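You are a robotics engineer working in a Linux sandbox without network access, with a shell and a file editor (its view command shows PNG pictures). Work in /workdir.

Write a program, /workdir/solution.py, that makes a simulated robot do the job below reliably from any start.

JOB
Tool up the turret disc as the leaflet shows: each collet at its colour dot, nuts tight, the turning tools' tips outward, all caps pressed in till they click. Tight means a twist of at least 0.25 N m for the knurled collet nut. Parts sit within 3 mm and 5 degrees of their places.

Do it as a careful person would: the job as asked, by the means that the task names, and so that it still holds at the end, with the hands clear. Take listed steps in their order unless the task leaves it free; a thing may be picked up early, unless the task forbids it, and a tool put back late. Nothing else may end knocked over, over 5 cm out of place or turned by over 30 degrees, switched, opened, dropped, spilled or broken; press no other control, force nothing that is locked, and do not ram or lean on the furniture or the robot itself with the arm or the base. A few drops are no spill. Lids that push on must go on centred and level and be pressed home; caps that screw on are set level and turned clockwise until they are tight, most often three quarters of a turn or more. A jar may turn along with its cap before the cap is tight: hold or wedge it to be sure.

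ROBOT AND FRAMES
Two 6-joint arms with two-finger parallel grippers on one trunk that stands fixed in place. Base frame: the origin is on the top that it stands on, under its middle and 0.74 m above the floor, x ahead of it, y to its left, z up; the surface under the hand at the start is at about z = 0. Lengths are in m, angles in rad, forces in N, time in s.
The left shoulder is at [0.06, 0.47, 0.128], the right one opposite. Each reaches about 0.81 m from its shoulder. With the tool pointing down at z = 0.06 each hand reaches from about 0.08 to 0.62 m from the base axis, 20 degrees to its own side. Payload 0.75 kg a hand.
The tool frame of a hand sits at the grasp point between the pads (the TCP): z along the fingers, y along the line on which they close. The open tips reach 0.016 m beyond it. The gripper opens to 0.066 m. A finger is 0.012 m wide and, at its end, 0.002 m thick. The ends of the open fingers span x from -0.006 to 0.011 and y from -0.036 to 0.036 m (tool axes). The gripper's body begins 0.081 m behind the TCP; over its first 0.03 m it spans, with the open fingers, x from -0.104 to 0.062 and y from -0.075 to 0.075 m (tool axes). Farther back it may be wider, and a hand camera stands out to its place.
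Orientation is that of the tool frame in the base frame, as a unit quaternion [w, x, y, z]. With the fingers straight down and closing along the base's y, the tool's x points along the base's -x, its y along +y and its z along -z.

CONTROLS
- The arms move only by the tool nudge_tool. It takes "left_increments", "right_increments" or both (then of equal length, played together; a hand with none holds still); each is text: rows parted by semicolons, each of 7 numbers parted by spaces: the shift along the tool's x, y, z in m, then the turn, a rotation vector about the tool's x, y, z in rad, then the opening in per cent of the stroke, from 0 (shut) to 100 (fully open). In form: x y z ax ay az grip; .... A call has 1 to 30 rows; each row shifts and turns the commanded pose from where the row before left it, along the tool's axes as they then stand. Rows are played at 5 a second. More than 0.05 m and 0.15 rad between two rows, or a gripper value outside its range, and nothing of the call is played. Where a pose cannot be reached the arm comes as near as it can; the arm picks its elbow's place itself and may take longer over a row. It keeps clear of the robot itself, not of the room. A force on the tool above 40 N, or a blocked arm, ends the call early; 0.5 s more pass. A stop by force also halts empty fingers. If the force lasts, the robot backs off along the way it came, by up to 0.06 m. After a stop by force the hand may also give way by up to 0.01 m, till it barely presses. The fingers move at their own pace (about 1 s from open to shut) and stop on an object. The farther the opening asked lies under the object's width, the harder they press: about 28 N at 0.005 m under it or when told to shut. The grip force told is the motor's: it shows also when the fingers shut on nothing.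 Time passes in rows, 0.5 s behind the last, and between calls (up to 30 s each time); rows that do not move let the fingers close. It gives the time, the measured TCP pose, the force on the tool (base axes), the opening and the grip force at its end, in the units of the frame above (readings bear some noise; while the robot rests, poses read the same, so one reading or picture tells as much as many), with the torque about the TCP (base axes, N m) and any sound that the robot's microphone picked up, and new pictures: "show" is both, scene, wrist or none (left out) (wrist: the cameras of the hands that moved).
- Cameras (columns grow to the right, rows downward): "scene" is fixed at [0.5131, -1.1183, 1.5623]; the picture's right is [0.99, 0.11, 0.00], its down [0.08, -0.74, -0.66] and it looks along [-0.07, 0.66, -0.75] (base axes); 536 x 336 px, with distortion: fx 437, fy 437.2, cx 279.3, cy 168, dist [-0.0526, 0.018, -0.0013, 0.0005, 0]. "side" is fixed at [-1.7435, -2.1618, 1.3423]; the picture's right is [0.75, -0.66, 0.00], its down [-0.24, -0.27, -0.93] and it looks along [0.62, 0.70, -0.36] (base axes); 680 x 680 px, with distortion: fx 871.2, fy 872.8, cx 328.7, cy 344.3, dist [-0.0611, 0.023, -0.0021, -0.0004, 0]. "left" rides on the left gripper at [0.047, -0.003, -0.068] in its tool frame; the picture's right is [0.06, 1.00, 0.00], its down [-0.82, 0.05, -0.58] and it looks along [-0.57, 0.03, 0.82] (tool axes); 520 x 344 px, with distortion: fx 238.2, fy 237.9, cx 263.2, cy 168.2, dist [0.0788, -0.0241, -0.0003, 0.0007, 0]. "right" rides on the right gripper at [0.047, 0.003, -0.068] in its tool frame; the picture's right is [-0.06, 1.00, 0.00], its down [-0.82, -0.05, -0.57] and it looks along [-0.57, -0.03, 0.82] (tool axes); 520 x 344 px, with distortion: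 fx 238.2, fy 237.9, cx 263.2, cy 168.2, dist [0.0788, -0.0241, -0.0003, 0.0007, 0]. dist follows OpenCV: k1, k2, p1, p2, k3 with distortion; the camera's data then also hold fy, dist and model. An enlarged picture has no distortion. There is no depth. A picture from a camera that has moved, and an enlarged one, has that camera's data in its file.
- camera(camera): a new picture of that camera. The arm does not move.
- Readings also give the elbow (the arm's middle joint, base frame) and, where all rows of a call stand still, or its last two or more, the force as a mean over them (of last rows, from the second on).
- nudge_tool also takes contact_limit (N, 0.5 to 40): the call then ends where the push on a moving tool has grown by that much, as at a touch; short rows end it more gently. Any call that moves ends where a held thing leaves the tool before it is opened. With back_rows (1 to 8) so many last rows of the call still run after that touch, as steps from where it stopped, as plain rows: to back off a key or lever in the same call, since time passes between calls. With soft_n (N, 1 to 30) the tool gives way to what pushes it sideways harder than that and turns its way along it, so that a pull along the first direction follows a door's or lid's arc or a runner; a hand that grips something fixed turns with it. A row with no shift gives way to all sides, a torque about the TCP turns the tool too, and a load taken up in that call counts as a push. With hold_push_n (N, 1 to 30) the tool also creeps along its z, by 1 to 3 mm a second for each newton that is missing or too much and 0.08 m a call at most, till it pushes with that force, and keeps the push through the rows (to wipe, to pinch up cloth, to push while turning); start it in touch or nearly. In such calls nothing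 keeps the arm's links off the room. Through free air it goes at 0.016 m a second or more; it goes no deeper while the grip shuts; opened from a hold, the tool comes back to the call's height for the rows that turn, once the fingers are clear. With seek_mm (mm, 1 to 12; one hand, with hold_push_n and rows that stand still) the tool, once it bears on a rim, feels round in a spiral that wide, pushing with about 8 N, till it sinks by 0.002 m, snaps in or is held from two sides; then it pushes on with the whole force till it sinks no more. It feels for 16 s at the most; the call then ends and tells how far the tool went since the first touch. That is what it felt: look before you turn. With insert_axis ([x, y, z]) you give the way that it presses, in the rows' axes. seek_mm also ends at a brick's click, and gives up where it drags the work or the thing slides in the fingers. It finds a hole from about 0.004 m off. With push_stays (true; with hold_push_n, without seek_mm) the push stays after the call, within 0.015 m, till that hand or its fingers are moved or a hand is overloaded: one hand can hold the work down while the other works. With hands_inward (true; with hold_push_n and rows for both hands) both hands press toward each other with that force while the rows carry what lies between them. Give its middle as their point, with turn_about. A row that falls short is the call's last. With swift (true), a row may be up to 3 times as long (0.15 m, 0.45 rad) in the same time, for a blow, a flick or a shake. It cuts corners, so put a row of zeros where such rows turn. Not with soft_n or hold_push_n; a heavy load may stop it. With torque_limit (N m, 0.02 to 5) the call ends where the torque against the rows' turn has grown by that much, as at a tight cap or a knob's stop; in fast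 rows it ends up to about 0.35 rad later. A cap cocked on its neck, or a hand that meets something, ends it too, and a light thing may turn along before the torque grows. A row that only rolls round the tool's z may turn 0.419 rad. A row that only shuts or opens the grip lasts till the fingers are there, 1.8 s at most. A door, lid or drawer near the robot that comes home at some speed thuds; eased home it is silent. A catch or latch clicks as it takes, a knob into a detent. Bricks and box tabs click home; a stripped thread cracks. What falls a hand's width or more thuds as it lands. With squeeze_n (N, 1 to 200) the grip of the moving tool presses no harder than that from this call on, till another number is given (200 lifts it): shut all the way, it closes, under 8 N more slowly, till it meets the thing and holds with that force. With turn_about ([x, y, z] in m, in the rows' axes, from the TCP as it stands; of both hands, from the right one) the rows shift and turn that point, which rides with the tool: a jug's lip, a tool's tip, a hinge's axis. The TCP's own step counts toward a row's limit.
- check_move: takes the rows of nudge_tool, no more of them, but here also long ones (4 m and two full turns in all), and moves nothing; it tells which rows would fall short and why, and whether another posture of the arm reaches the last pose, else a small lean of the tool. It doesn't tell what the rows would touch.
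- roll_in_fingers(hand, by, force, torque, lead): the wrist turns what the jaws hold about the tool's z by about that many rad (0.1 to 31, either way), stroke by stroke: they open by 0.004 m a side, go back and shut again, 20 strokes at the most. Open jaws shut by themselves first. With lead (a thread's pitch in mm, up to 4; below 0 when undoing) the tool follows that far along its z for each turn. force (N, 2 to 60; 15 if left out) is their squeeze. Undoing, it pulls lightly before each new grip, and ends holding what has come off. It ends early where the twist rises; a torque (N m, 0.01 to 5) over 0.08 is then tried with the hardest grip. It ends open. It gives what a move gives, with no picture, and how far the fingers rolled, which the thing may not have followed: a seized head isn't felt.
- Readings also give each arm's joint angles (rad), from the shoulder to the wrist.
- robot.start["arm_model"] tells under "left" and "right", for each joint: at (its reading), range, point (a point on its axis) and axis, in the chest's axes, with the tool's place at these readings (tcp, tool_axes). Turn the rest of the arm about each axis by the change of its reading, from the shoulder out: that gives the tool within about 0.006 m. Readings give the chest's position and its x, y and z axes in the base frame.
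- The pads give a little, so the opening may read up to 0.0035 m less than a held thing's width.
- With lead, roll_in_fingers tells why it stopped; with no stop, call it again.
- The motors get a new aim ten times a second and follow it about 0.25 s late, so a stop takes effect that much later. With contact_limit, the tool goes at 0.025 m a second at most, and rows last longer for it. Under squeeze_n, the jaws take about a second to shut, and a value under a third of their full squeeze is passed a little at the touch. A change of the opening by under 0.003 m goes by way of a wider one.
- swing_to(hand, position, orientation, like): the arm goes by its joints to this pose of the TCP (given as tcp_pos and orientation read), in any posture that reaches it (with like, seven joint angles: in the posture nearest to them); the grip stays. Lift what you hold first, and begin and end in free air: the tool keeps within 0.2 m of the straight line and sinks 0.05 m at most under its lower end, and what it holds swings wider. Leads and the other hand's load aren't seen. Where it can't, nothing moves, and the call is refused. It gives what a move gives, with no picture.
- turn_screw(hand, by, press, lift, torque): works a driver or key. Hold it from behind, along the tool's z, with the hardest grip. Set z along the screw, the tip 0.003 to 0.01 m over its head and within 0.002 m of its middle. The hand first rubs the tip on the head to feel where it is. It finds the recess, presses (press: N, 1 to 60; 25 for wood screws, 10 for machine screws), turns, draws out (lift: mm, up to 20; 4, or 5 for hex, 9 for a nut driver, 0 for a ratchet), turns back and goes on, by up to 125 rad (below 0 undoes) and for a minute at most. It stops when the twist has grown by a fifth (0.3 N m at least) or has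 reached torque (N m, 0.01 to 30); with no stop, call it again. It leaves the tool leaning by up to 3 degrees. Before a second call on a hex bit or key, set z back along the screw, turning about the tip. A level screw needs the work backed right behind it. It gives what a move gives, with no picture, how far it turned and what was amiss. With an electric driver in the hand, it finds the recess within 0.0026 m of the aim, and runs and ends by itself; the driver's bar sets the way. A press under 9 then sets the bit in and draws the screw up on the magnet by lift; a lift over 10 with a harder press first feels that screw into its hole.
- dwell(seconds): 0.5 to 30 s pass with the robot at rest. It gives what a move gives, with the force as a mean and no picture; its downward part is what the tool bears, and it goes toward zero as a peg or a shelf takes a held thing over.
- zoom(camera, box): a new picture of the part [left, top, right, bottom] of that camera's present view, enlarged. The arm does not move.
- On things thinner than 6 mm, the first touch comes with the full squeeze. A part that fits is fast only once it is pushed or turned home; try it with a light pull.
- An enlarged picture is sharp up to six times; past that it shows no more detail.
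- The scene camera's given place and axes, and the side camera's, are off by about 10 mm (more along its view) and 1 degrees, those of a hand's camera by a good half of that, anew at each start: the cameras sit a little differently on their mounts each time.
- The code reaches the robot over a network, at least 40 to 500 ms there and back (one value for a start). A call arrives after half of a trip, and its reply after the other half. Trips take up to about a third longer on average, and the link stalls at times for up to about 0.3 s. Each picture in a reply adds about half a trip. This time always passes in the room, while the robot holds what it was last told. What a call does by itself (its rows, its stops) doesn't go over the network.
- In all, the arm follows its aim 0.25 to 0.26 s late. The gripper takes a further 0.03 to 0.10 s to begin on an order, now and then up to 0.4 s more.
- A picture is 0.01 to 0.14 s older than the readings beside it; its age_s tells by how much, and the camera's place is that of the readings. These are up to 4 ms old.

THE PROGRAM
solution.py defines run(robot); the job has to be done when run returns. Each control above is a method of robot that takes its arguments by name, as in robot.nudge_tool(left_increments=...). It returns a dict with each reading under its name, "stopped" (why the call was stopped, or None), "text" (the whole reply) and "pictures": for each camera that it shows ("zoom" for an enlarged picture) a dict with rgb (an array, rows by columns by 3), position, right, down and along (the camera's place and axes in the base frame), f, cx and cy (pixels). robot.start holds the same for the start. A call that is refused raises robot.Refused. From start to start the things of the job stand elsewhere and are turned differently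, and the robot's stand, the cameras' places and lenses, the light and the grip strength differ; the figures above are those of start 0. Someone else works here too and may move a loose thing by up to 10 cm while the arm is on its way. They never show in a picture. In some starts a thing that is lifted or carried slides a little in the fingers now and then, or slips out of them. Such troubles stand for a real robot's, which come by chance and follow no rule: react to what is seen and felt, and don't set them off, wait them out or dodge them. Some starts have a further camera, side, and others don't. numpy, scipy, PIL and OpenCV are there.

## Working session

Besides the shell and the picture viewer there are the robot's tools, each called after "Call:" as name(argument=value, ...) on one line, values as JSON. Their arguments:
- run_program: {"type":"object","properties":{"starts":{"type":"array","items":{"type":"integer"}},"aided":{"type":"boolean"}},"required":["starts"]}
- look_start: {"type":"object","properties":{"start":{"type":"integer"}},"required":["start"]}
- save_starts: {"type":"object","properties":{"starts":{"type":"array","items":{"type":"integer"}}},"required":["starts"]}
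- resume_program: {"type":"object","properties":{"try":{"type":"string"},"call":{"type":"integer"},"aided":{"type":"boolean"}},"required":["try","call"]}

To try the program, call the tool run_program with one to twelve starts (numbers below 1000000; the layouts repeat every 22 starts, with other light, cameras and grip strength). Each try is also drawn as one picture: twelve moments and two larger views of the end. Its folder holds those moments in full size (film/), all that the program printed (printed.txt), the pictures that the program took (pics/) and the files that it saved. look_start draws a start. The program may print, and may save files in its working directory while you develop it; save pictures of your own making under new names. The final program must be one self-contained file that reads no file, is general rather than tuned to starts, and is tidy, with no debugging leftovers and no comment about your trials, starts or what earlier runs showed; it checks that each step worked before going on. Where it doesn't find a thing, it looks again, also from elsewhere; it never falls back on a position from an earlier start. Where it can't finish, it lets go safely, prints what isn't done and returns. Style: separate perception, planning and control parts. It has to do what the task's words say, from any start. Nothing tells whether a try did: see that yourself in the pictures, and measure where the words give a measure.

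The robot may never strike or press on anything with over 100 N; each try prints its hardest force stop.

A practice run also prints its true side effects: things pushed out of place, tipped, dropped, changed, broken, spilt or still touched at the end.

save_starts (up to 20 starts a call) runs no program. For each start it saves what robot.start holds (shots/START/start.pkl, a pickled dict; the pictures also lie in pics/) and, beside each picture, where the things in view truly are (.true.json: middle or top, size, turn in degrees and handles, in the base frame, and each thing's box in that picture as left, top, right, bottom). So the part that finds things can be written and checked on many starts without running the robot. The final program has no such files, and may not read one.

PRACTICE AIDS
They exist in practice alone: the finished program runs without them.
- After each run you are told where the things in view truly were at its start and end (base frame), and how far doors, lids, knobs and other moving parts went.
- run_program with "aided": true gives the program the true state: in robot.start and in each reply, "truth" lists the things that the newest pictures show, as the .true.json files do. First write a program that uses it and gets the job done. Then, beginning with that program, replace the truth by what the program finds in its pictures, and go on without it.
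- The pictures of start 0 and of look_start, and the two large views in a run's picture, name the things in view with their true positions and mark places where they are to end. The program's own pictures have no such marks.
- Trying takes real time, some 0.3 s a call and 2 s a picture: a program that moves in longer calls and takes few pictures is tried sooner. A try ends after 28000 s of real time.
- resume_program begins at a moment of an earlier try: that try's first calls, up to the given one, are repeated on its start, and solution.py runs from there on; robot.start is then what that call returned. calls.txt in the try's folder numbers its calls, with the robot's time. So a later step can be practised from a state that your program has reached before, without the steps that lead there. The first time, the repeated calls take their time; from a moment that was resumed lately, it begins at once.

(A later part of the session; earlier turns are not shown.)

```bash
cd /workdir; cat tmp/e15.py tmp/rv.py; cat tmp/devlog.py
```

```text
@hook(Arm,'move')
def _(old,s,*a,**k):
    h=heading(s.tool); r=old(s,*a,**k)
    if 'torque_limit' in k: say('  stroke %.0f tz %.2f'%(wrap(heading(s.tool)-h)/DEG,s.torque[2]),s.force,'gap %.1f'%s.gap,mm(s.tool[:3,3]))
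    return r
@hook(Fitter,'wrench')
def _(old,s,arm,nut,friction):
    n=len(LOG); ok=old(s,arm,nut,friction); say('  wrench',ok,'friction %.2f'%friction,' '.join('%.2f'%c[3][arm.side+'_wrist_torque'][2] for c in LOG[n:])); return ok
_run=run
def run(robot):
    START.update(robot.start); START['pictures']={k:dict(p,rgb=np.zeros_like(p['rgb'])) for k,p in robot.start['pictures'].items() if k in('left','right')}
    try: _run(robot)
    except (Exception,Abort): traceback.print_exc(limit=-2)
    signal.alarm(0); savelog(); print('calls',CALLS[0],'troubles',len(TROUBLES),'real %.0f'%(time.time()-BEGUN))
exec(open('/workdir/tmp/dev.py').read())
KINDS={k.name:k for k in [DISC,PLATE,RACK,LEAFLET,MAST,ARM_BASE,*PARTS]}
class Run:
    def __init__(s,name):
        s.dir='/workdir/runs/'+name; s.D=D=pickle.load(open(s.dir+'/log.pkl','rb'))
        files=sorted((f for f in glob.glob(s.dir+'/pics/*.png') if int(os.path.basename(f).split('_')[0])>0),key=lambda f:int(os.path.basename(f).split('_')[0]))
        calls=[c for c in D['log'] if c[4]]; files=files[len(files)-len(calls):] if len(files)>len(calls) and D['log'][0][0]>1 else files
        s.files={c[0]:f for c,f in zip(calls,files)}; s.log={c[0]:c for c in D['log']}
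        s.chains={k:Chain(D['start'],k) for k in('left','right')}
        if D['states']:
            for c,d in zip(s.chains.values(),list(D['states'].values())[-1]['arms']): c.errors=d['errors']; c.camera_gains=d['gains']; c.calibrated=True
    def reply(s,n):
        r=dict(s.D['start'])
        for k in range(n-6,n+1):
            if k in s.log: r.update(s.log[k][3])
        return r
    def side(s,n): return s.log[n][2]['camera']
    def view(s,n):
        c=s.log[n]; p=dict(list(c[4].values())[0],rgb=cv2.imread(s.files[n])[:,:,::-1].copy())
        return HandView(p,s.chains[s.side(n)],s.reply(n))
    def tool(s,n,side=None):
        c=s.chains[side or s.side(n)]; r=c.read_tool(s.reply(n)); return c.true_tool(r,c.joints_for(r))
    def state(s,n): return s.D['states'][max(k for k in s.D['states'] if k<=n)]
    def world(s,n):
        S=s.state(n); W=World(s.chains.values()); W.things=[Thing(KINDS[k],d['frame']) for k,d in S['things']]; W.on_table=S['on_table']
        for t,(k,d) in zip(W.things,S['things']): vars(t).update(d)
        return W
    def notes(s,tag): return sorted(int(os.path.basename(f)[1:5]) for f in glob.glob(s.dir+'/n*_%s.png'%tag))
    def held(s,n):
        S=s.state(n); a=S['arms'][s.side(n)=='right']
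        return (KINDS[S['things'][a['held']][0]],a['grip'],a['grasp']) if a['held'] is not None else (None,None,None)
def big(view,items,scale=2,crop=None):
    im=(np.clip((view.rgb[:,:,::-1]/255.)**0.6,0,1)*255).astype(np.uint8)
    im=cv2.resize(im,None,fx=scale,fy=scale,interpolation=cv2.INTER_CUBIC)
    for k,(shape,F) in enumerate(items):
        for u,v in (outline_in(view,shape,inverse(view.frame)@F)[1]+.5)*scale-.5: cv2.circle(im,(int(round(u)),int(round(v))),1,[(0,0,255),(0,255,255),(255,0,255)][k%3],-1)
    return im
import pickle, time, traceback, base64, zlib, os
np.set_printoptions(precision=1, suppress=True, linewidth=200)
LOG=[]; CALLS=[0]; STATES={}; START={}
KINDS={k.name:k for k in [DISC,PLATE,RACK,LEAFLET,MAST,ARM_BASE,*PARTS]}
_call=Link.call
def _logged(self, control, **a):
    r=_call(self, control, **a); CALLS[0]+=1
    LOG.append((CALLS[0],control,a,{k:v for k,v in r.items() if k!='pictures'},{k:{n:x for n,x in p.items() if n!='rgb'} for k,p in r.get('pictures',{}).items()}))
    return r
Link.call=_logged
FITS=[]
def checkpoint(crew,tag=''):
    th=crew.world.things
    STATES[CALLS[0]]=dict(tag=tag,things=[(t.kind.name,{k:(th.index(v) if isinstance(v,Thing) else v) for k,v in vars(t).items() if k not in('kind','shape')}) for t in th],on_table=crew.world.on_table.copy(),
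       arms=[dict(errors=a.chain.errors.copy(),gains=a.chain.camera_gains,lead=a.command.copy(),opening=a.opening,held=th.index(a.held) if a.held else None,grip=a.grip,grasp=a.grasp and tuple(a.grasp._replace(family=()))) for a in crew.arms],reply={k:v for k,v in crew.link.reply.items() if k!='pictures'})
def savelog(name='log.pkl'): open('dev.txt','w').write('\n'.join(DEV)+'\n'); pickle.dump(dict(start=START,log=LOG,states=STATES,fits=FITS),open(name,'wb'))
class _Start:
    def __init__(s,start): s.start=start
def make_crew(robot):
    if 'RESUME' not in globals():
        START.update(robot.start); START['pictures']={k:dict(p,rgb=np.zeros_like(p['rgb'])) for k,p in robot.start['pictures'].items() if k in('left','right')}
        return Crew(robot),False
    start,n,S=pickle.loads(zlib.decompress(base64.b64decode(RESUME))); START.update(start); CALLS[0]=n
    crew=Crew(_Start(start)); crew.link.robot=robot; crew.link.reply={**start,**S['reply'],**robot.start}; crew.lowest=TRAVEL_HEIGHT
    crew.world.things=th=[Thing(KINDS[n],d['frame']) for n,d in S['things']]; crew.world.on_table=S['on_table']
    for t,(n,d) in zip(th,S['things']):
        vars(t).update(d)
    for a,d in zip(crew.arms,S['arms']):
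        a.chain.errors=d['errors']; a.chain.camera_gains=d['gains']; a.chain.calibrated=True; a.lens.relocate(); a.command=d['lead']; a.opening=d['opening']; a.grip=d['grip']; a.grasp=d.get('grasp') and Grasp(*d['grasp']); a.held=None if d['held'] is None else th[d['held']]
    return crew,True
def note(view,things,tag):
    im=view.rgb[:,:,::-1].copy()
    for k,(shape,F) in enumerate(things):
        _,px,_,_=outline_in(view,shape,inverse(view.frame)@F)
        for u,v in px: cv2.circle(im,(int(round(u)),int(round(v))),0,[(0,0,255),(0,255,255),(255,0,255)][k%3],-1)
    cv2.imwrite('n%04d_%s.png'%(CALLS[0],tag),im)
def said(r): return ' / '.join(l for l in r['text'].split('\n') if not l.startswith(('left_','right_','chest','t:','left joints','right joints')))

def mm(v): return np.round(np.asarray(v)/MM,1)
def tw(T): v=untwist(T); return np.r_[v[:3]/MM,v[3:]/DEG].round(1)
DEV=[]
def say(*a):
    DEV.append(' '.join(map(str,('[%d]'%CALLS[0],*a))))
def desc(h):
    if h.chain is None: return '-'
    G=h.grasp.frame; return '%s p%d h%.0f w%d c%.1f o%d'%(h.chain.side[0],angle_between(G[:3,2],-UP)/DEG*(1 if G[2,0]>=0 else -1),apply(G,(PAD_X,0,TIP_Z))[2]*1000,h.grasp.width,h.cost,h.opening)
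def hook(owner,name):
    def deco(f):
        old=getattr(owner,name) if owner else globals()[name]
        new=lambda *a,**k: f(old,*a,**k)
        if owner: setattr(owner,name,staticmethod(new) if isinstance(vars(owner)[name],staticmethod) else new)
        else: globals()[name]=new
    return deco
@hook(None,'sight_resting')
def _(old,world,view,thing):
    sc,F=old(world,view,thing); note(view,[(thing.shape,F)],'pre'); FITS.append((CALLS[0],'pre',F,thing.kind.name)); say(' pre %.2f'%sc,mm(apply(F,thing.shape.middle)-thing.middle)); return sc,F
@hook(None,'sight_held')
def _(old,view,tool,shape,grip,*a,**k):
    f=old(view,tool,shape,grip,*a,**k); g=inverse(tool)@f.frame; note(view,[(shape,f.frame)],'held')
    FITS.append((CALLS[0],'held',f.frame)); say(' held %.2f/%d'%(f.support,f.seen),mm(apply(g,shape.middle)-apply(grip,shape.middle)),rotvec(g[:3,:3]@grip[:3,:3].T)/DEG); return f
@hook(None,'sight_fixed')
def _(old,world,view,thing,frame):
    f=old(world,view,thing,frame); note(view,[(thing.shape,f.frame)]+[(t.shape,t.frame) for t in world.things if t.frame[2,3]>.06 and t.kind in PARTS and not t.fitted],'seat')
    say(' seat %s %.2f/%d'%(thing.kind.name,f.support,f.seen),mm(apply(f.frame,thing.shape.middle)-apply(frame,thing.shape.middle))); return f
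@hook(None,'sight_offered')
def _(old,view,thing,*a):
    f=old(view,thing,*a); note(view,[(thing.shape,f.frame)],'offer'); say(' offer %.2f/%d'%(f.support,f.seen),mm(apply(f.frame,thing.shape.middle)-thing.middle)); return f
@hook(Handler,'pick')
def _(old,s,thing,hold): say('pick',thing.kind.name,mm(thing.middle),'up %.1f'%thing.frame[2,2],desc(hold)); return old(s,thing,hold)
@hook(Handler,'grab')
def _(old,s,arm,thing,grasp):
    old(s,arm,thing,grasp); say(' grabbed gap %.1f'%arm.gap,tw(inverse(thing.frame@grasp.frame)@arm.tool))
@hook(Handler,'set_down')
def _(old,s,hold): checkpoint(s.crew,'set'); say('set down',mm(hold.frame[:3,3]),'up %.1f'%hold.frame[2,2],desc(hold)); return old(s,hold)
@hook(Handler,'hand_over')
def _(old,s,a,b): checkpoint(s.crew,'over'); say('hand over',mm(a.frame[:3,3]),desc(a),'|',desc(b)); return old(s,a,b)
@hook(Fitter,'insert')
def _(old,s,hold): checkpoint(s.crew,'ins'); say('insert',s.step,desc(hold)); return old(s,hold)
@hook(Fitter,'tighten')
def _(old,s,nut): checkpoint(s.crew,'screw'); return old(s,nut)
@hook(Job,'persist')
def _(old,s,what,attempt):
    checkpoint(s.crew,str(what)); say('==',what,'t=%.0f'%s.crew.link.reply['t'],'real %.0f'%(time.time()-BEGUN)); savelog(); return old(s,what,attempt)
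class Abort(BaseException): pass
BUDGET=[2400,14]; TROUBLES=[]; BEGUN=time.time()
import signal
def _alarm(*a): raise Abort('no call for long')
signal.signal(signal.SIGALRM,_alarm); signal.alarm(200)
@hook(Job,'recover')
def _(old,s,trouble):
    TROUBLES.append(trouble); say('TROUBLE',trouble); checkpoint(s.crew,'trouble')
    if len(TROUBLES)>BUDGET[1]: raise Abort()
    return old(s,trouble)
@hook(Link,'call')
def _(old,s,control,**a):
    if len(LOG)>BUDGET[0] or time.time()-BEGUN>6000: raise Abort()
    signal.alarm(200)
    r=old(s,control,**a)
    if r.get('heard') or r.get('stopped'): say('   ',r.get('heard') or '',(r.get('stopped') or '')[:70])
    return r
TRACE=[]
@hook(Arm,'send')
def _(old,s,*a,**k):
    r=old(s,*a,**k)
    if s.held: TRACE.append((s.held.frame.copy(),s.force[2]))
    return r
@hook(Fitter,'lower')
def _(old,s,arm,probe):
    del TRACE[:]; ok=old(s,arm,probe); T=s.error@s.place; ax=np.array([np.cross(arm.tool[:3,1],UP),arm.tool[:3,1],UP])
    rows=['%.1f,%.1f,%.0f'%tuple(ax@(F-T)[:3,3]/MM)+('(%.0fN)'%l if l>4 else '') for F,l in TRACE if (F-T)[2,3]<(s.step.entry+s.step.over+20)*MM]
    say(' lower',ok,probe,' '.join(rows)); return ok
@hook(Fitter,'sight_seat')
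def _(old,s,arm): s.error=old(s,arm); return s.error
@hook(None,'sight_seated')
def _(old,world,views,thing,guesses,floor):
    sc,F=old(world,views,thing,guesses,floor); note(views[0],[(thing.shape,F)],'done'); FITS.append((CALLS[0],'done',F,thing.kind.name))
    say(' done %.2f'%sc,mm(apply(F,thing.shape.middle)-apply(guesses[1],thing.shape.middle)),'tilt %.1f'%(angle_between(F[:3,2],UP)/DEG)); return sc,F
```

```bash
cd /workdir; cat tmp/new_held.py tmp/t76.py tmp/t77.py; cat src/h_search.py
```

```text
def edge_field(view, radius):
    smooth = cv2.GaussianBlur(view.tones, (0, 0), 0.7)
    dx, dy = cv2.Sobel(smooth, -1, 1, 0) / 8, cv2.Sobel(smooth, -1, 0, 1) / 8
    xx, yy, xy = (dx * dx).sum(2), (dy * dy).sum(2), (dx * dy).sum(2)
    strength = np.sqrt(xx + yy)
    direction = 0.5 * np.arctan2(2 * xy, xx - yy)
    floor = 1.3 * view.grain
    quality = np.clip((strength - floor) / (strength + floor), 0, 1) * ~view.blocked
    kernel = cv2.getStructuringElement(cv2.MORPH_ELLIPSE, (2 * int(radius) + 1,) * 2)
    return np.array([cv2.GaussianBlur(cv2.dilate(cv2.GaussianBlur(quality * np.cos(direction - k * math.pi / 8) ** 8,(0,0),1), kernel), (0, 0), radius)
                     for k in range(8)], np.float32)

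def slips(view, tool, shape, grip):
    into = inverse(view.frame) @ tool
    maps = edge_field(view, max(1, float(os.environ.get('RAD',0.35)) * MM * view.focal[0] / apply(into @ grip, shape.middle)[2]))
    steps = np.arange(-12, 12.1, 1)
    moves = np.stack(np.meshgrid(steps, (-1.4, 0, 1.4), steps), axis=-1).reshape(-1, 3) * MM
    angles = np.arange(-48, 49, 3)
    scores, frames = [], []
    for angle in angles:
        pivoted = PAD @ turn(Y_AXIS, angle * DEG) @ inverse(PAD) @ grip
        points, _, normals, weights = outline_in(view, shape, into @ pivoted)
        some = slice(None, None, len(points) // 70 + 1)
        u, v = np.rint(view.project(apply(into @ pivoted, points[some]) + (moves @ into[:3, :3].T)[:, None])).astype(int).T
        bins = np.rint(np.arctan2(normals[some, 1], normals[some, 0]) * 8 / math.pi).astype(int) % 8
        inside = (u >= 0) & (v >= 0) & (u < view.width) & (v < view.height)
        scores.append(weights[some] @ (maps[bins[:, None], v.clip(0, view.height - 1), u.clip(0, view.width - 1)] * inside) / (weights[some].sum() + 5))
        frames.append(pivoted)
    return np.array(scores), angles, moves, frames

def sight_held(view, tool, shape, grip):
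    scores, angles, moves, frames = slips(view, tool, shape, grip)
    def refine(start):
        return fit_pose(shape, tool @ start, [view], np.array((1.2, 1, 0.7, 0.5, 0.5)) * MM, [1.5 * MM, 0.7 * MM, 1.5 * MM, 0.5 * DEG, 2 * DEG, 0.7 * DEG], tool[:3, :3])
    away = np.hypot(np.linalg.norm(moves, axis=1) / MM, angles[:, None] * 0.5)
    fits = [fit_pose(shape, tool @ grip, [view], np.array((2, 1.4, 1, 0.7, 0.5)) * MM, [1.5 * MM, 0.7 * MM, 1.5 * MM, 0.5 * DEG, 2 * DEG, 0.7 * DEG], tool[:3, :3])]
    for limit, count in ((4.5, 5), (np.inf, 10)):
        merit = scores * (away < limit) * (1 - 0.004 * away)
        for _ in range(count):
            a, m = np.unravel_index(merit.argmax(), merit.shape)
            fits.append(refine(shift(*moves[m]) @ frames[a]))
            merit[np.ix_(np.abs(angles - angles[a]) < 4, np.linalg.norm(moves - moves[m], axis=1) < 1.8 * MM)] = 0
    return max(fits, key=lambda fit: fit.support * fit.seen / (fit.seen + 10) * (1 - 0.25 * ramp(shape.moved(tool @ grip, fit.frame), 0, 0.012)))
exec(open('/workdir/tmp/rv.py').read())
np.set_printoptions(precision=1,suppress=True,linewidth=200)
exec(open('/workdir/tmp/new_held.py').read())
S=pickle.load(open('/workdir/tmp/heldset.pkl','rb')); part=int(sys.argv[1]); RR={}; res=[]; t0=time.time()
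for d in S[part::2]:
    R=RR.get(d['name']) or RR.setdefault(d['name'],Run(d['name'])); n=d['n']; v=R.view(n); tool=R.tool(n); shape=KINDS[d['kind']].shape
    f=sight_held(v,tool,shape,d['start']); G=inverse(tool)@f.frame; res.append(dict(d,new=(f.support,f.seen,G)))
pickle.dump(res,open('/workdir/tmp/heldres%d.pkl'%part,'wb')); print('%.2f s each'%((time.time()-t0)/len(res)))
exec(open('/workdir/tmp/rv.py').read())
np.set_printoptions(precision=1,suppress=True,linewidth=200)
res=sorted(sum((pickle.load(open('/workdir/tmp/heldres%d.pkl'%i,'rb')) for i in (0,1)),[]),key=lambda d:(d['name'],d['n']))
res=[d for d in res if not(d['name']=='035_start134' and d['n']>1460)]
print('mean old %.3f new %.3f'%tuple(np.mean([d[k][0] for d in res]) for k in('old','new')),'low old',sum(d['old'][0]<.35 for d in res),'new',sum(d['new'][0]<.35 for d in res),len(res))
for d in res:
    sh=KINDS[d['kind']].shape; rel=lambda G:(lambda t:np.r_[t[:3]/MM,t[4]/DEG])(untwist(inverse(PAD)@G@inverse(d['start'])@PAD))
    if d['new'][0]<.35 or (np.linalg.norm((d['new'][2]-d['old'][2])[:3,3])>float(sys.argv[1])*MM and d['old'][0]>=.35): print(d['name'][-3:],d['n'],d['kind'],'%.2f/%d -> %.2f/%d'%(*d['old'][:2],*d['new'][:2]),rel(d['old'][2]),rel(d['new'][2]),'foot',(d['new'][2]-d['old'][2])[:3,3]/MM)
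LOOKALIKES = {"steel": ("grey", "white", "steel"), "white": ("grey", "white"), "yellow": ("yellow", "gold"),
              "gold": ("yellow", "gold")}
REFLECTIONS = {"steel": ("table", "black"), "black": ("grey",)}


def find_disc_in(view):
    """The disc's pose from its three colour dots and its edges, or None."""
    level = (DISC_LEVEL + HUB_HEIGHT) * MM
    spots = []
    for colour in COLLET_STATIONS:
        _, _, stats, centres = cv2.connectedComponentsWithStats(view.colours[colour].astype(np.uint8))
        centres = centres[(stats[:, 4] > 12) & (stats[:, 4] < 2500)]
        spots.append(view.on_level(centres, level)[:, :2] @ (1, 1j) if len(centres) else [])
    pattern = np.array([dot(colour)[:2, 3] @ (1, 1j) for colour in COLLET_STATIONS])
    offsets, eye, fits = pattern - pattern.mean(), view.frame[:3, 3], []
    for triple in map(np.array, itertools.product(*spots)):
        factor = np.vdot(offsets, triple - triple.mean()) / np.vdot(offsets, offsets)
        if abs(abs(factor) - 1) < 0.25 and np.abs(factor * offsets - triple + triple.mean()).max() < 8 * MM:
            centre = triple.mean() - factor * pattern.mean()
            place = eye + ((centre.real, centre.imag, level) - eye) / abs(factor) - UP * HUB_HEIGHT * MM
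            fits.append(fit_pose(DISC.shape, pose(place, rot(UP * np.angle(factor))), [view],
                                 np.array([12, 8, 6, 4, 2]) * MM, [0.02] * 3 + [0.05] * 3))
    return max((fit for fit in fits if fit.support > 0.42), key=lambda fit: fit.support, default=None)


class Search:
    """Finds things in a set of placed views, by their colours first and then by their edges."""

    PLAIN = 0.46
    LIKELY = 0.38

    def __init__(self, world, views, *apart_from, floor=-np.inf):
        self.world, self.views, self.apart_from = world, views, apart_from
        self.floor = floor   # the level below which what is sought is hidden

    def unexplained(self, view, colour, bodies):
        """Pixels of the colour that no known thing accounts for; NaN where one would look the same."""
        expected = cv2.dilate(view.paint(bodies), np.ones((3, 3)))
        alike = np.isin(expected, [COLOURS.index(name) for name in LOOKALIKES.get(colour, (colour,))])
        if colour == "steel":
            alike |= (expected == COLOURS.index("black")) & ~view.colours["white"]
        glint = 0.5 * (colour == "black") * (view.colours["grey"] & ~view.colours["white"] & (expected == 0))
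        return np.where(alike, np.nan, np.maximum(view.colours[colour], glint))

    def seeds(self, kind, most, near=None, within=None):
        """Places on the table and on the fixtures where something of the kind's colour stands out."""
        world = self.world
        ground = world.ground(world.grid)
        bodies = world.bodies()
        strays = [self.unexplained(view, kind.colour, bodies) for view in self.views]
        high, low = min(kind.shape.radius * 0.6, 0.035), min(apply(rest, kind.shape.middle)[2] for rest in kind.rests)
        heat = np.max([world.mosaic(self.views, strays, world.grid + (ground + height)[..., None] * UP)
                       for height in ([high, low] if low < high - 8 * MM else [high])], axis=0)
        heat *= world.on_table & (ground < 0.075)
        if near is not None:
            heat *= np.linalg.norm(world.grid[..., :2] - near[:2], axis=-1) < within
        size = min(kind.shape.radius, 0.12) / world.CELL
        heat = cv2.GaussianBlur(heat, (0, 0), 0.3 * size)
        spots = []
        while len(spots) < most and heat.max() > 0.08:
            row, column = np.unravel_index(heat.argmax(), heat.shape)
            spots.append(world.grid[row, column] + UP * ground[row, column])
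            cv2.circle(heat, (int(column), int(row)), int(max(0.8 * size, 4)), 0, -1)
        return spots

    def best_views(self, spot, radius, count, bodies):
        """The views that show a place best."""
        ring = spot + np.vstack([np.pad(regular(8, radius * 0.7), ((0, 0), (0, 1))), (0, 0, 0)])
        merits = []
        for view in self.views:
            spots = apply(inverse(view.frame), ring)
            clear = view.shows(view.project(spots)) & (spots[:, 2] > 0.03)
            for shape, frame in bodies:
                if clear.any() and shape.radius > 0.1:
                    back = inverse(frame)
                    clear &= ~shape.hides(apply(back, ring), apply(back, view.frame[:3, 3]))
            merits.append(clear.mean() ** 3 * view.focal[0] / np.linalg.norm(spots[-1]))
        return [self.views[i] for i in np.argsort(merits)[::-1][:count] if merits[i] > 0.15 * max(merits)]

    @staticmethod
    def slide(shape, frame, views, reach):
        """The level shift that lays the shape's outline best on the views' edges, and its score."""
        steps = np.linspace(-reach, reach, 17)
        moves = np.stack(np.meshgrid(steps, steps, [0.0]), axis=-1).reshape(-1, 3)
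        middle = apply(frame, shape.middle)
        scores, total = np.zeros(len(moves)), 10.0
        for view in views:
            _, pixels, normals, weights = outline_in(view, shape, inverse(view.frame) @ frame)
            every = len(pixels) // 60 + 1
            offsets = view.pixels(middle + moves) - view.pixels(middle)
            u, v = np.rint(pixels[::every, None] + offsets).astype(int).T
            bins = np.rint(np.arctan2(normals[::every, 1], normals[::every, 0]) * 8 / math.pi).astype(int) % 8
            scores += view.edge_maps[bins, v.clip(0, view.height - 1), u.clip(0, view.width - 1)] @ weights[::every]
            total += weights[::every].sum()
        return scores.max() / total, shift(*moves[scores.argmax()]) @ frame

    def colour_agreement(self, shape, frame, view, strays, bodies):
        """How well the shape's silhouette covers its colours, and no more of them is left beside it."""
        def range_of(body, place):
            return np.linalg.norm(apply(place, body.middle) - view.frame[:3, 3])

        distance = range_of(shape, frame)
        rack = self.world.rack_round(frame)
        painted = view.paint([(shape, frame)], rack.frame[2, 3] if rack else self.floor)
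        clear = ~view.blocked & (view.paint([b for b in bodies if b[0].radius < 0.1 and range_of(*b) < distance]) == 0)
        inside = (painted > 0) & clear
        if inside.sum() < 10:
            return 0.0, 0.0
        right = 0.0
        for number in np.unique(painted[inside]):
            name, area = COLOURS[number], inside & (painted == number)
            glints = np.any([view.colours[other][area] for other in REFLECTIONS.get(name, (name,))], axis=0)
            right += np.maximum(view.colours[name][area], 0.6 * glints) @ np.where(np.isnan(strays[area]), 0.5, 1)
        width = 2 * int(0.012 * view.focal[0] / distance) + 1
        beside = (cv2.dilate(painted, np.ones((width, width))) > 0) & (painted == 0) & clear
        return right / (inside.sum() + (strays[beside] == 1).sum()), math.sqrt(inside.sum())

    def judge(self, kind, guesses, views, reaches, spread, known=False):
        """Fit each guess to the views; returns the best (score, pose). A known thing may be inside another."""
        bodies = self.world.bodies(*self.apart_from)
        strays = [self.unexplained(view, kind.colour, bodies) for view in views]
        results = [(0.0, guesses[0])]
        for frame in guesses:
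            fit = fit_pose(kind.shape, frame, views, np.array(reaches) * MM, spread, others=bodies)
            if known or self.world.has_room(kind.shape, fit.frame, *self.apart_from):
                shares, sizes = np.transpose([self.colour_agreement(kind.shape, fit.frame, view, stray, bodies)
                                              for view, stray in zip(views, strays)])
                support = fit.support * fit.seen / (fit.seen + 10)
                results.append((math.sqrt(support * (shares @ sizes) / max(sizes.sum(), 1)), fit.frame))
        return max(results, key=lambda result: result[0])

    def identify(self, kind, spot):
        """The best resting pose for a thing of the kind near a spot on the ground: (score, pose)."""
        shape = kind.shape
        views = self.best_views(spot + UP * min(0.6 * shape.radius, 0.04), shape.radius, 4, self.world.bodies())
        if not views:
            return 0.0, shift(*spot)
        large = shape.radius > 0.1
        guesses = []
        for rest in kind.free_rests:
            slid = [self.slide(shape, shift(*spot) @ turn(UP, angle) @ rest, views[:3], max(0.018, 0.3 * shape.radius))
                    for angle in kind.headings(rest, (6 if large else 15) * DEG)]
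            guesses += sorted(slid, key=lambda guess: -guess[0])[:3]
        guesses = [frame for _, frame in sorted(guesses, key=lambda guess: -guess[0])[:6]]
        if large:
            return self.judge(kind, guesses, views, (20, 12, 8, 5, 3), [20 * MM, 20 * MM, 0.3 * MM, 0.05 * DEG, 0.05 * DEG, 10 * DEG])
        return self.judge(kind, guesses, views, (5, 3, 2, 1.5), [5 * MM, 5 * MM, 1.5 * MM, 3 * DEG, 3 * DEG, 10 * DEG])

    def identify_upright(self, kind, hole):
        """The best pose for a thing of the kind that stands in a hole: (score, pose)."""
        views = self.best_views(apply(hole, (0, 0, 0.04)), 0.015, 3, self.world.bodies())
        if not views:
            return 0.0, hole
        guesses = [self.slide(kind.shape, hole @ turn(UP, angle), views, 5 * MM) for angle in kind.headings(hole, 45 * DEG)]
        guesses = [frame for _, frame in sorted(guesses, key=lambda guess: -guess[0])[:3]]
        return self.judge(kind, guesses, views, (3, 2, 1.2), [3 * MM, 3 * MM, MM, 2 * DEG, 2 * DEG, 10 * DEG])

    def find_racked(self, kinds, rack):
        """Share the listed things out among the rack's holes, and add those that are borne out to the world."""
        layouts = []
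        for frame in RACK.twins(rack.frame):
            layouts.append([])
            for row, holes in RACK_ROWS:
                row = [kind for kind in row if kind in kinds]
                sightings = [[self.identify_upright(kind, frame @ hole) for hole in holes] for kind in row]
                gains = np.array([[max(score - self.LIKELY, 0) for score, _ in line] for line in sightings])
                gains = gains.reshape(len(row), len(holes))
                layouts[-1] += [(gains[i, k], row[i], sightings[i][k][1]) for i, k in zip(*linear_sum_assignment(-gains))]
        for gain, kind, frame in max(layouts, key=lambda layout: sum(entry[0] for entry in layout)):
            if gain > 0:
                self.world.add(kind, frame)

    def find(self, kinds, near=None, within=None):
        """Add to the world those of the listed things that are plainly seen.

        Returns them, and the (score, kind, pose) of doubtful sightings of the others.
        """
        wanted, found, tried = list(kinds), [], []
        for spare in (0, 0, 10, 20):
            for kind in dict.fromkeys(wanted):
                for spot in self.seeds(kind, wanted.count(kind) + max(3, spare // len(set(wanted))), near, within):
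                    if not any(k is kind and np.linalg.norm(spot - s) < 0.012 for k, s, _, _ in tried):
                        tried.append((kind, spot, *self.identify(kind, spot)))
            before = len(found)
            for kind, _, score, frame in sorted(tried, key=lambda entry: -entry[2]):
                if score > self.PLAIN and kind in wanted and self.world.has_room(kind.shape, frame):
                    found.append(self.world.add(kind, frame))
                    wanted.remove(kind)
            tried = [entry for entry in tried
                     if all(np.linalg.norm(entry[1] - thing.middle) > 0.1 for thing in found[before:])]
        doubtful = [(score, kind, frame) for kind, _, score, frame in tried if kind in wanted and score > 0.25]
        return found, sorted(doubtful, key=lambda entry: -entry[0])
```

```bash
cd /workdir; cat src/l_grasps.py src/n_routes.py
```

```text
# =============================================================================
# Planning: grasps
# =============================================================================

BACK_OFF = 0.07


class Grasp(NamedTuple):
    """A way to hold a part: the tool's pose in the part's frame, and the width that the fingers meet."""
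    frame: np.ndarray
    width: float
    cost: float = 0.0
    family: tuple = ()   # the same for grasps that come from the same direction
    held: bool = False   # whether a hand has the part so just now


class Hold(NamedTuple):
    """An arm's grasp on a part that is at a certain pose, and the opening with which it comes and goes."""
    cost: float
    chain: Chain = None
    grasp: Grasp = None
    frame: np.ndarray = None
    opening: float = 0.0

    @property
    def tool(self):
        return self.frame @ self.grasp.frame


NO_HOLD = Hold(np.inf)


def cheapest(choices):
    return min(choices, key=lambda choice: choice[0])


def pitched(height, azimuth, pitch, bite):
    """The tool, pitched from a part's axis, with its fingertips `bite` beyond a point on that axis."""
    return (shift(z=height) @ turn(UP, azimuth) @ turn(Y_AXIS, pitch) @ POINTING_DOWN
            @ shift(-PAD_X, 0, bite - TIP_Z))


@lru_cache(maxsize=None)
def grasps_of(kind):
    grasps = []
    pitches = np.union1d(np.arange(-170, 181, 10), (-25, -15, -5, 5, 15, 25))
    for band in kind.bands:
        azimuths = range(0, 360 // (kind.symmetry or 360), 360 // (band.sides or 24))
        heights = np.linspace(band.bottom + 3, band.top - 1, min(10, int((band.top - band.bottom) / 2.5) + 1))
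        for height, bite, pitch in itertools.product(heights, (2.5, 6, 10), pitches):
            sine, cosine = abs(math.sin(pitch * DEG)) + 1e-6, math.cos(pitch * DEG)
            ahead, behind = min(bite / (abs(cosine) + 1e-6), 5.5 / sine), min(16, 6.5 / sine)
            below, above = (ahead, behind) if cosine > 0 else (behind, ahead)
            low, high = max(band.bottom, height - below), min(band.top, height + above)
            if high - low < 5:
                continue
            overhang = abs((low + high) / 2 - kind.shape.middle[2] / MM) * sine
            cost = (band.cost + 2.5 * ramp(high - low, 13, 5) + 0.2 * (pitch < 0) + 0.01 * overhang
                    + sine * ramp(bite, 9, 2.5) * (0.3 if band.sides else 1.2))
            grasps += [Grasp(pitched(height * MM, azimuth * DEG, pitch * DEG, bite * MM), band.width, cost,
                             (band, azimuth, pitch)) for azimuth in azimuths]
    return grasps


def lowest_point(tools, tips_only=False):
    """How low the hand reaches at each of these poses."""
    corners = hand_shape(40).corners
    corners = corners[corners[:, 2] > 0] if tips_only else corners[ConvexHull(corners).vertices]
    return (tools[..., 2, :3] @ corners.T).min(axis=-1) + tools[..., 2, 3]


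def crampedness(chain, tools):
    """A cost for fingers in the room round its own base that an arm keeps clear of."""
    costs, near = np.zeros(len(tools)), np.linalg.norm((tools[:, :3, 3] - chain.shoulder)[:, :2], axis=1) < 0.23
    fingers = hand_shape(56).skin[hand_shape(56).skin[:, 2] > -0.06][::8]
    spots = tools[near, None, :3, 3] + fingers @ tools[near, :3, :3].swapaxes(1, 2)
    gaps = np.maximum(np.linalg.norm((spots - chain.shoulder)[..., :2], axis=-1) - 0.112, spots[..., 2] - 0.08)
    costs[near] = 8 * ramp(gaps.min(axis=1), 0.02, -0.012)
    return costs


SNUGNESS = {}


def snugness(kind, grasp):
    """A cost for a hand that comes near the rest of the part; infinite where the two would meet."""
    key = kind, grasp.frame.tobytes()
    if key not in SNUGNESS and not grasp.held:
        alone, hand = Obstacles([(kind.shape, np.eye(4))], table=False), hand_shape(round(grasp.width) + 3)
        SNUGNESS[key] = next((cost for deeper, cost in ((0, np.inf), (2.5, 0.5))
                              if alone.clearance(hand, grasp.frame @ shift(z=deeper * MM)) < 0.9 * MM), 0.0)
    return 0.0 if grasp.held else SNUGNESS[key]


def way_in(tool):
    return [tool @ shift(z=-back) for back in (0, 0.012, 0.028, 0.048, BACK_OFF)]


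def hand_at(opening):
    return [(hand_shape(round(opening)), np.eye(4))]


class Options:
    """How well one arm can use each grasp on a part at each of some places.

    places[p] lists the poses, all alike to look at, that the part may have at place p. rise is how far
    it travels straight up from there or down to there; floor is the level of what it stands on or in;
    lean is the cost of a tool at 45 degrees, and blind that of a camera that looks past what lies below.
    With leeway, as for a part that is already in the hand, the arm may go nearer to its limits and to things.
    """

    def __init__(self, chain, obstacles, kind, grasps, places, rise=0.0, floor=0.0, lean=0.4, blind=0.0, leeway=False):
        self.chain, self.obstacles, self.kind, self.grasps = chain, obstacles, kind, grasps
        self.places, self.rise, self.floor = np.array(places), rise, floor
        self.leeway = leeway or grasps[0].held
        self.least_gap = 0.0 if self.leeway else 1.2 * MM
        self.own = np.array([grasp.cost for grasp in grasps])
        self.rough = self.awkwardness(self.places @ np.array([grasp.frame for grasp in grasps])[:, None, None], lean, blind)
        self.bound = self.rough.min(axis=2)
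        self.known = {}

    def awkwardness(self, tools, lean, blind):
        costs = np.full(tools.shape[:-2], np.inf)
        downward = (tools[..., 2, 2] < 0.2) & (tools[..., 2, 3] > -TIP_Z)
        downward[downward] = lowest_point(tools[downward], tips_only=True) > self.floor + self.least_gap
        downward[downward] = lowest_point(tools[downward]) > self.least_gap
        tools = tools[downward]
        ends = [tools, shift(z=self.rise) @ tools, tools @ shift(z=-BACK_OFF * 0.7)]
        joints = [self.chain.joints_for(end) for end in ends]
        swings = np.max([np.abs(q - joints[0]).max(axis=-1) for q in joints], axis=0)
        strains = [self.chain.strain(end, self.kind in HOLDERS, self.leeway) for end in ends]
        costs[downward] = (np.max(strains, axis=0) + ramp(swings, 0.45, 0.9) + np.where(swings > 0.9 + 0.2 * self.leeway, np.inf, 0)
                           + lean * (np.arccos(np.clip(-tools[:, 2, 2], -1, 1)) / (45 * DEG)) ** 2
                           + blind * ramp(tools[:, 2, :3] @ self.chain.mount[:3, 2], -0.65, -0.3)
                           + self.obstacles.wariness(tools) + crampedness(self.chain, tools))
        return costs

    def best(self, i, place=0):
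        """The best hold with grasp i at a place; its cost leaves out the grasp's own."""
        if (i, place) not in self.known:
            grasp, hold = self.grasps[i], NO_HOLD
            costs = self.rough[i, place] + snugness(self.kind, grasp)
            for k in np.argsort(costs):
                if costs[k] >= hold.cost - 0.1:
                    break
                frame = self.places[place, k]
                crowding, opening = self.crowding(frame @ grasp.frame, grasp.width)
                hold = cheapest([hold, Hold(costs[k] + crowding, self.chain, grasp, frame, opening)])
            self.known[i, place] = hold
        return self.known[i, place]

    def crowding(self, tool, width):
        """The cost of the hand's nearness to other things, and the opening that makes it least."""
        least = self.obstacles.clearance_along(hand_at(width), [tool])
        if least < self.least_gap:
            return np.inf, 0
        rising = line(tool, shift(z=self.rise) @ tool, 0.02)[1:]
        least = min(least, self.obstacles.clearance_along(hand_at(width), rising) + 2 * MM)
        costs = []
        for narrowness, more in enumerate((16, 8, 4) if self.leeway else (16, 8)):
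            opening = min(66, round(width) + more)
            room = min(least, self.obstacles.clearance_along(hand_at(opening), way_in(tool)))
            costs.append((1.5 * ramp(room, 7 * MM, MM) + 0.6 * narrowness if room > self.least_gap else np.inf, opening))
            if room >= least:
                break
        return min(costs)


class InHand:
    """The one option for a part that an arm already holds."""

    def __init__(self, chain, kind, grasp):
        self.chain, self.kind, self.grasps = chain, kind, [grasp._replace(cost=0.0)]
        self.own, self.bound = np.zeros(1), np.zeros((1, 1))

    def best(self, i, place=0):
        return Hold(0.0, self.chain, self.grasps[0])


def best_grasp(stages, place=0, patience=250):
    """The cost of the grasp that serves all the stages best, and its hold at each of them."""
    own = stages[0].own
    bounds = own + sum(stage.bound[:, place] for stage in stages)
    best = (np.inf, [NO_HOLD] * len(stages))
    for count, i in enumerate(np.argsort(bounds)):
        if bounds[i] >= best[0] - 0.015 * count or (count > patience and best[0] < np.inf):
            break
        cost, holds = own[i], []
        for stage in stages:
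            if cost < best[0]:
                holds.append(stage.best(i, place))
                cost += holds[-1].cost
        best = cheapest([best, (cost, holds)])
    return best


def best_place(sides, costs, patience=25):
    """The cost of the place that suits all the sides best, each with a grasp of its own, and their holds."""
    bounds = costs + sum((side.own[:, None] + side.bound).min(axis=0) for side in sides)
    best = (np.inf, [NO_HOLD] * len(sides))
    for count, place in enumerate(np.argsort(bounds)[:patience]):
        if bounds[place] >= best[0] - 0.15 * count:
            break
        results = [best_grasp([side], place) for side in sides]
        best = cheapest([best, (costs[place] + sum(cost for cost, _ in results), [holds[0] for _, holds in results])])
    return best


def shortlist(stage, allowed, count=10):
    """Good grasps from different directions that work at a stage, with its cost added to theirs."""
    bounds = np.where(allowed, stage.own + stage.bound[:, 0], np.inf)
    tries, chosen = Counter(), {}
    for i in np.argsort(bounds):
        grasp = stage.grasps[i]
        if bounds[i] == np.inf or len(chosen) == count or sum(tries.values()) > 150:
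            break
        if grasp.family not in chosen and tries[grasp.family] < 8 and snugness(stage.kind, grasp) < np.inf:
            tries[grasp.family] += 1
            if stage.best(i).cost < np.inf:
                chosen[grasp.family] = grasp._replace(cost=grasp.cost + stage.best(i).cost)
    return list(chosen.values())
# =============================================================================
# Planning: how a part gets to its place
# =============================================================================

class Route(NamedTuple):
    """The next leg of a part's way: to its "seat", to the "table" or there "anyhow", or through the "air" to the taker."""
    cost: float
    way: str = ""
    start: Hold = NO_HOLD
    end: Hold = NO_HOLD
    taker: Hold = NO_HOLD


NO_ROUTE = Route(np.inf)
HOVER = 24    # how many millimetres above its seat's mouth a part is held while the seat is looked at
RUN_UP = 0.032   # a straight way of this length takes up the joints' play


@lru_cache(maxsize=None)
def meeting_places():
    """Poses, above everything on the disc, at which a part may change hands."""
    turns = [turn(UP, yaw * DEG) @ turn(Y_AXIS, tilt * DEG) @ turn(UP, spin * DEG)
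             for yaw in range(0, 360, 30) for tilt in range(0, 181, 30) for spin in range(0, 360, 30)]
    return np.array([shift(x, y, 0.22) @ turned for x in (0.24, 0.34) for y in (-0.06, 0.06) for turned in turns])


def free_spots(world, bodies, chains, count=14):
    """Roomy places on the table that the arms reach easily, and what each costs."""
    inside = cv2.erode(world.on_table.astype(np.uint8), np.ones((25, 25)))[::4, ::4] > 0
    spots = world.grid[::4, ::4][inside & (world.grid[::4, ::4, 0] > 0.09)]
    room = np.min([shape.distance_to(apply(inverse(frame), spots + UP * height))
                   for shape, frame in bodies for height in (0.01, 0.04)], axis=0)
    costs = 2 * ramp(room, 0.11, 0.045)
    for chain in chains:
        costs += ramp(np.abs(np.linalg.norm((spots - chain.shoulder)[:, :2], axis=1) - 0.4), 0.05, 0.25)
    chosen = []
    for i in np.argsort(costs):
        if len(chosen) < count and room[i] > 0.045 and all(np.linalg.norm(spots[i] - spots[k]) > 0.055 for k in chosen):
            chosen.append(i)
    return spots[chosen], costs[chosen]


class Router:
    """Finds the best way for one part to its seat: in one grasp if that is easy, else by a change of grasp."""

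    EASY = 5.0
    CHANGE = 3.0

    def __init__(self, world, chains, step, thing, leeway=False):
        self.world, self.chains, self.step, self.thing, self.leeway = world, chains, step, thing, leeway
        self.kind, self.target = step.kind, world.all_of(DISC)[0].frame @ step.place
        self.bodies = world.bodies(thing)
        self.obstacles = Obstacles(self.bodies, setbacks=world.setbacks)

    def options(self, chain, grasps, frames, **details):
        places = [self.kind.twins(frame) for frame in frames]
        return Options(chain, self.obstacles, self.kind, grasps, places, leeway=self.leeway, **details)

    def at_seat(self, chain, grasps, short=0.0):
        entry, over = self.step.entry * MM, self.step.over * MM
        return self.options(chain, grasps, [shift(z=short) @ self.target], rise=entry + over + HOVER * MM - short,
                            lean=1.2, blind=2, floor=self.target[2, 3] + entry * (not over))

    @cached_property
    def seats(self):
        return {chain: self.at_seat(chain, grasps_of(self.kind)) for chain in self.chains}

    @cached_property
    def picks(self):
        floor = self.world.ground(self.thing.middle)
        return [self.options(chain, grasps_of(self.kind), [self.thing.frame], rise=0.04, floor=floor) for chain in self.chains]

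    def direct(self, sources):
        """The best route in one grasp. A part that is already held may be left to sink the last of its way."""
        routes = []
        for source in sources:
            seats = [(0, self.seats[source.chain])] if not isinstance(source, InHand) else [
                (extra, self.at_seat(source.chain, source.grasps, short * MM))
                for extra, short in ((0, 3), (3, max(5, 0.4 * self.step.entry)))]
            for extra, seat in seats:
                cost, holds = best_grasp([source, seat])
                routes.append(Route(cost + extra, "seat", *holds))
        return cheapest(routes)

    def indirect(self, sources, best):
        """The best route with a change of grasp, or the given one if that is no worse."""
        upright, *other_rests = self.kind.rests
        searches = [lambda source: self.by_air(source)]
        if self.kind.stands:
            searches.insert(0, lambda source: self.by_table(source, upright))
        searches += [lambda source, rest=rest: self.by_table(source, rest) for rest in other_rests]
        for count, search in enumerate(searches):
            if best.cost > self.EASY + 4 * count:
                best = cheapest([best] + [search(source) for source in sources])
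        return best

    def on_table(self, stage, rest, frames):
        """The options to put down, or take up, the part in a resting pose with a grasp that suits the stage."""
        tools = self.kind.twins(rest) @ np.array([grasp.frame for grasp in stage.grasps])[:, None]
        grasps = shortlist(stage, (lowest_point(tools) > 1.2 * MM).any(axis=1))
        return grasps and self.options(stage.chain, grasps, frames, rise=0.03)

    def by_table(self, source, rest, onward=True):
        """Put the part down; with onward, so that an arm can take it from there straight to its seat."""
        routes = [NO_ROUTE]
        rolls = abs(rest[2, 2]) < 0.9 and not self.kind.symmetry
        for seat in self.seats.values() if onward else [source]:
            if np.isinf(seat.bound).all() or np.isinf(source.bound).all():
                continue
            spots, costs = free_spots(self.world, self.bodies, {source.chain, seat.chain})
            headings = self.kind.headings(rest, 30 * DEG)
            frames = [shift(*spot) @ turn(UP, angle) @ rest for spot in spots for angle in headings]
            sides = [self.on_table(stage, rest, frames) for stage in ((source, seat) if onward else (source,))]
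            if frames and all(sides):
                cost, (end, *_) = best_place(sides, np.repeat(costs, len(headings)))
                if cost < np.inf:
                    routes.append(Route(cost + self.CHANGE + 3 * rolls, "table", self.start_for(source, end), end))
        return cheapest(routes)

    @staticmethod
    def start_for(source, hold):
        return source.best(next(i for i, grasp in enumerate(source.grasps) if grasp.frame is hold.grasp.frame))

    def by_air(self, source):
        """Hand the part to the other arm, in a grasp with which that one can seat it."""
        seat = next(options for chain, options in self.seats.items() if chain is not source.chain)
        gives, takes = (np.flatnonzero(np.isfinite(stage.bound[:, 0])) for stage in (source, seat))
        if not len(gives) or not len(takes):
            return NO_ROUTE
        spins = self.kind.twins(np.eye(4), 4)
        give_tools = np.array([source.grasps[i].frame for i in gives])
        take_tools = spins[:, None] @ np.array([seat.grasps[i].frame for i in takes])
        give_costs, take_costs = ((stage.own + stage.bound[:, 0])[some] for stage, some in ((source, gives), (seat, takes)))
        pairs = self.nearness(give_tools, take_tools)
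        for _ in range(400):
            spin, a, b = np.unravel_index((pairs + give_costs[:, None] + take_costs).argmin(), pairs.shape)
            if np.isinf(pairs[spin, a, b] + give_costs[a] + take_costs[b]):
                break
            start, end = source.best(gives[a]), seat.best(takes[b])
            exact = source.own[gives[a]] + start.cost, seat.own[takes[b]] + end.cost
            if exact != (give_costs[a], take_costs[b]):
                give_costs[a], take_costs[b] = exact
                continue
            route = self.meeting(start, end._replace(grasp=end.grasp._replace(frame=take_tools[spin, b])))
            if route.cost < np.inf:
                return route._replace(cost=route.cost + sum(exact) + pairs[spin, a, b] + self.CHANGE + 1)
            alike = [[stage.grasps[i].family == hold.grasp.family for i in some]
                     for stage, some, hold in ((source, gives, start), (seat, takes, end))]
            pairs[spin][np.ix_(*alike)] += 0.4
            pairs[spin, a, b] = np.inf
        return NO_ROUTE

    @staticmethod
    def nearness(gives, takes):
        """A rough cost for how near two hands on one part come to each other."""
        pads = [(tools @ (PAD_X, 0, TIP_Z - 5 * MM, 1))[..., 2].astype(np.float32) for tools in (gives, takes)]
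        apart = np.abs(pads[0][:, None] - pads[1][:, None])
        facing, crossed = (gives[:, :3, axis].astype(np.float32) @ takes[..., :3, axis].swapaxes(1, 2).astype(np.float32)
                           for axis in (2, 1))
        costs = 2 * ramp(facing, -0.5, 0.1) + 2 * ramp(apart, 0.028, 0.012) * (0.3 + 0.7 * crossed ** 2)
        return np.where((facing > 0.2) | ((apart < 0.013) & (np.abs(crossed) > 0.5)), np.inf, costs)

    def meeting(self, giver, taker):
        """The route by which one hold's hand passes the part to the other's, if they leave each other room."""
        room = ROOMY
        for mover, stayer in ((giver, taker), (taker, giver)):
            still = Obstacles([(hand_shape(round(stayer.grasp.width)), stayer.grasp.frame)], table=False)
            room = min(room, still.clearance_along(hand_at(mover.grasp.width + 12), way_in(mover.grasp.frame)))
        if room < 4 * MM:
            return NO_ROUTE
        frames = meeting_places() @ shift(*-self.kind.shape.middle)
        sides = [Options(hold.chain, self.obstacles, self.kind, [hold.grasp._replace(cost=0.0)], frames[:, None], lean=0.1)
                 for hold in (giver, taker)]
        wrists = [(frames @ hold.grasp.frame @ (0, 0, -hold.chain.hand, 1))[:, 1] for hold in (giver, taker)]
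        apart = (wrists[0] - wrists[1]) * np.sign(giver.chain.shoulder[1])
        cost, holds = best_place(sides, np.where(apart > 0.2, ramp(apart, 0.3, 0.2), np.inf))
        if cost == np.inf:
            return NO_ROUTE
        end, taking = (hold._replace(opening=min(66, hold.grasp.width + 12)) for hold in holds)
        return Route(cost + ramp(room, 10 * MM, 4 * MM), "air", giver, end, taking)

    def aside(self, sources):
        """Put the part down in a roomier place, upright if that can be done."""
        routes = [self.by_table(source, rest, onward=False) for rest in self.kind.free_rests for source in sources]
        return cheapest(routes)

    def anyhow(self, source):
        """Bring a held part as near to the table as the hand can, whichever way up that leaves it."""
        tool = POINTING_DOWN
        frame = tool @ inverse(source.grasps[0].frame)
        lowest = min(apply(frame, self.kind.shape.corners)[:, 2].min(), lowest_point(tool) - 3 * MM)
        route = self.by_table(source, shift(z=-lowest) @ frame, onward=False)
        return route._replace(way=route.way and "anyhow")

    def onward(self, source):
        """The best next leg for a part that is held."""
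        route = self.indirect([source], self.direct([source]))
        route = route if route.cost < np.inf else self.aside([source])
        return route if route.cost < np.inf else self.anyhow(source)


def choose_part(world, chains, step, things):
    """Which of some loose parts is best brought to a step's seat, and by which route."""
    for leeway in (False, True):
        routers = [Router(world, chains, step, thing, leeway) for thing in things]
        route, chosen = min(((router.direct(router.picks), router) for router in routers), key=lambda pair: pair[0].cost)
        for router in routers:
            better = router.indirect(router.picks, route)
            if better is not route:
                route, chosen = better, router
        if route.cost == np.inf:
            route, chosen = min(((router.aside(router.picks), router) for router in routers), key=lambda pair: pair[0].cost)
        if route.cost < np.inf:
            break
    return chosen.thing, route
```

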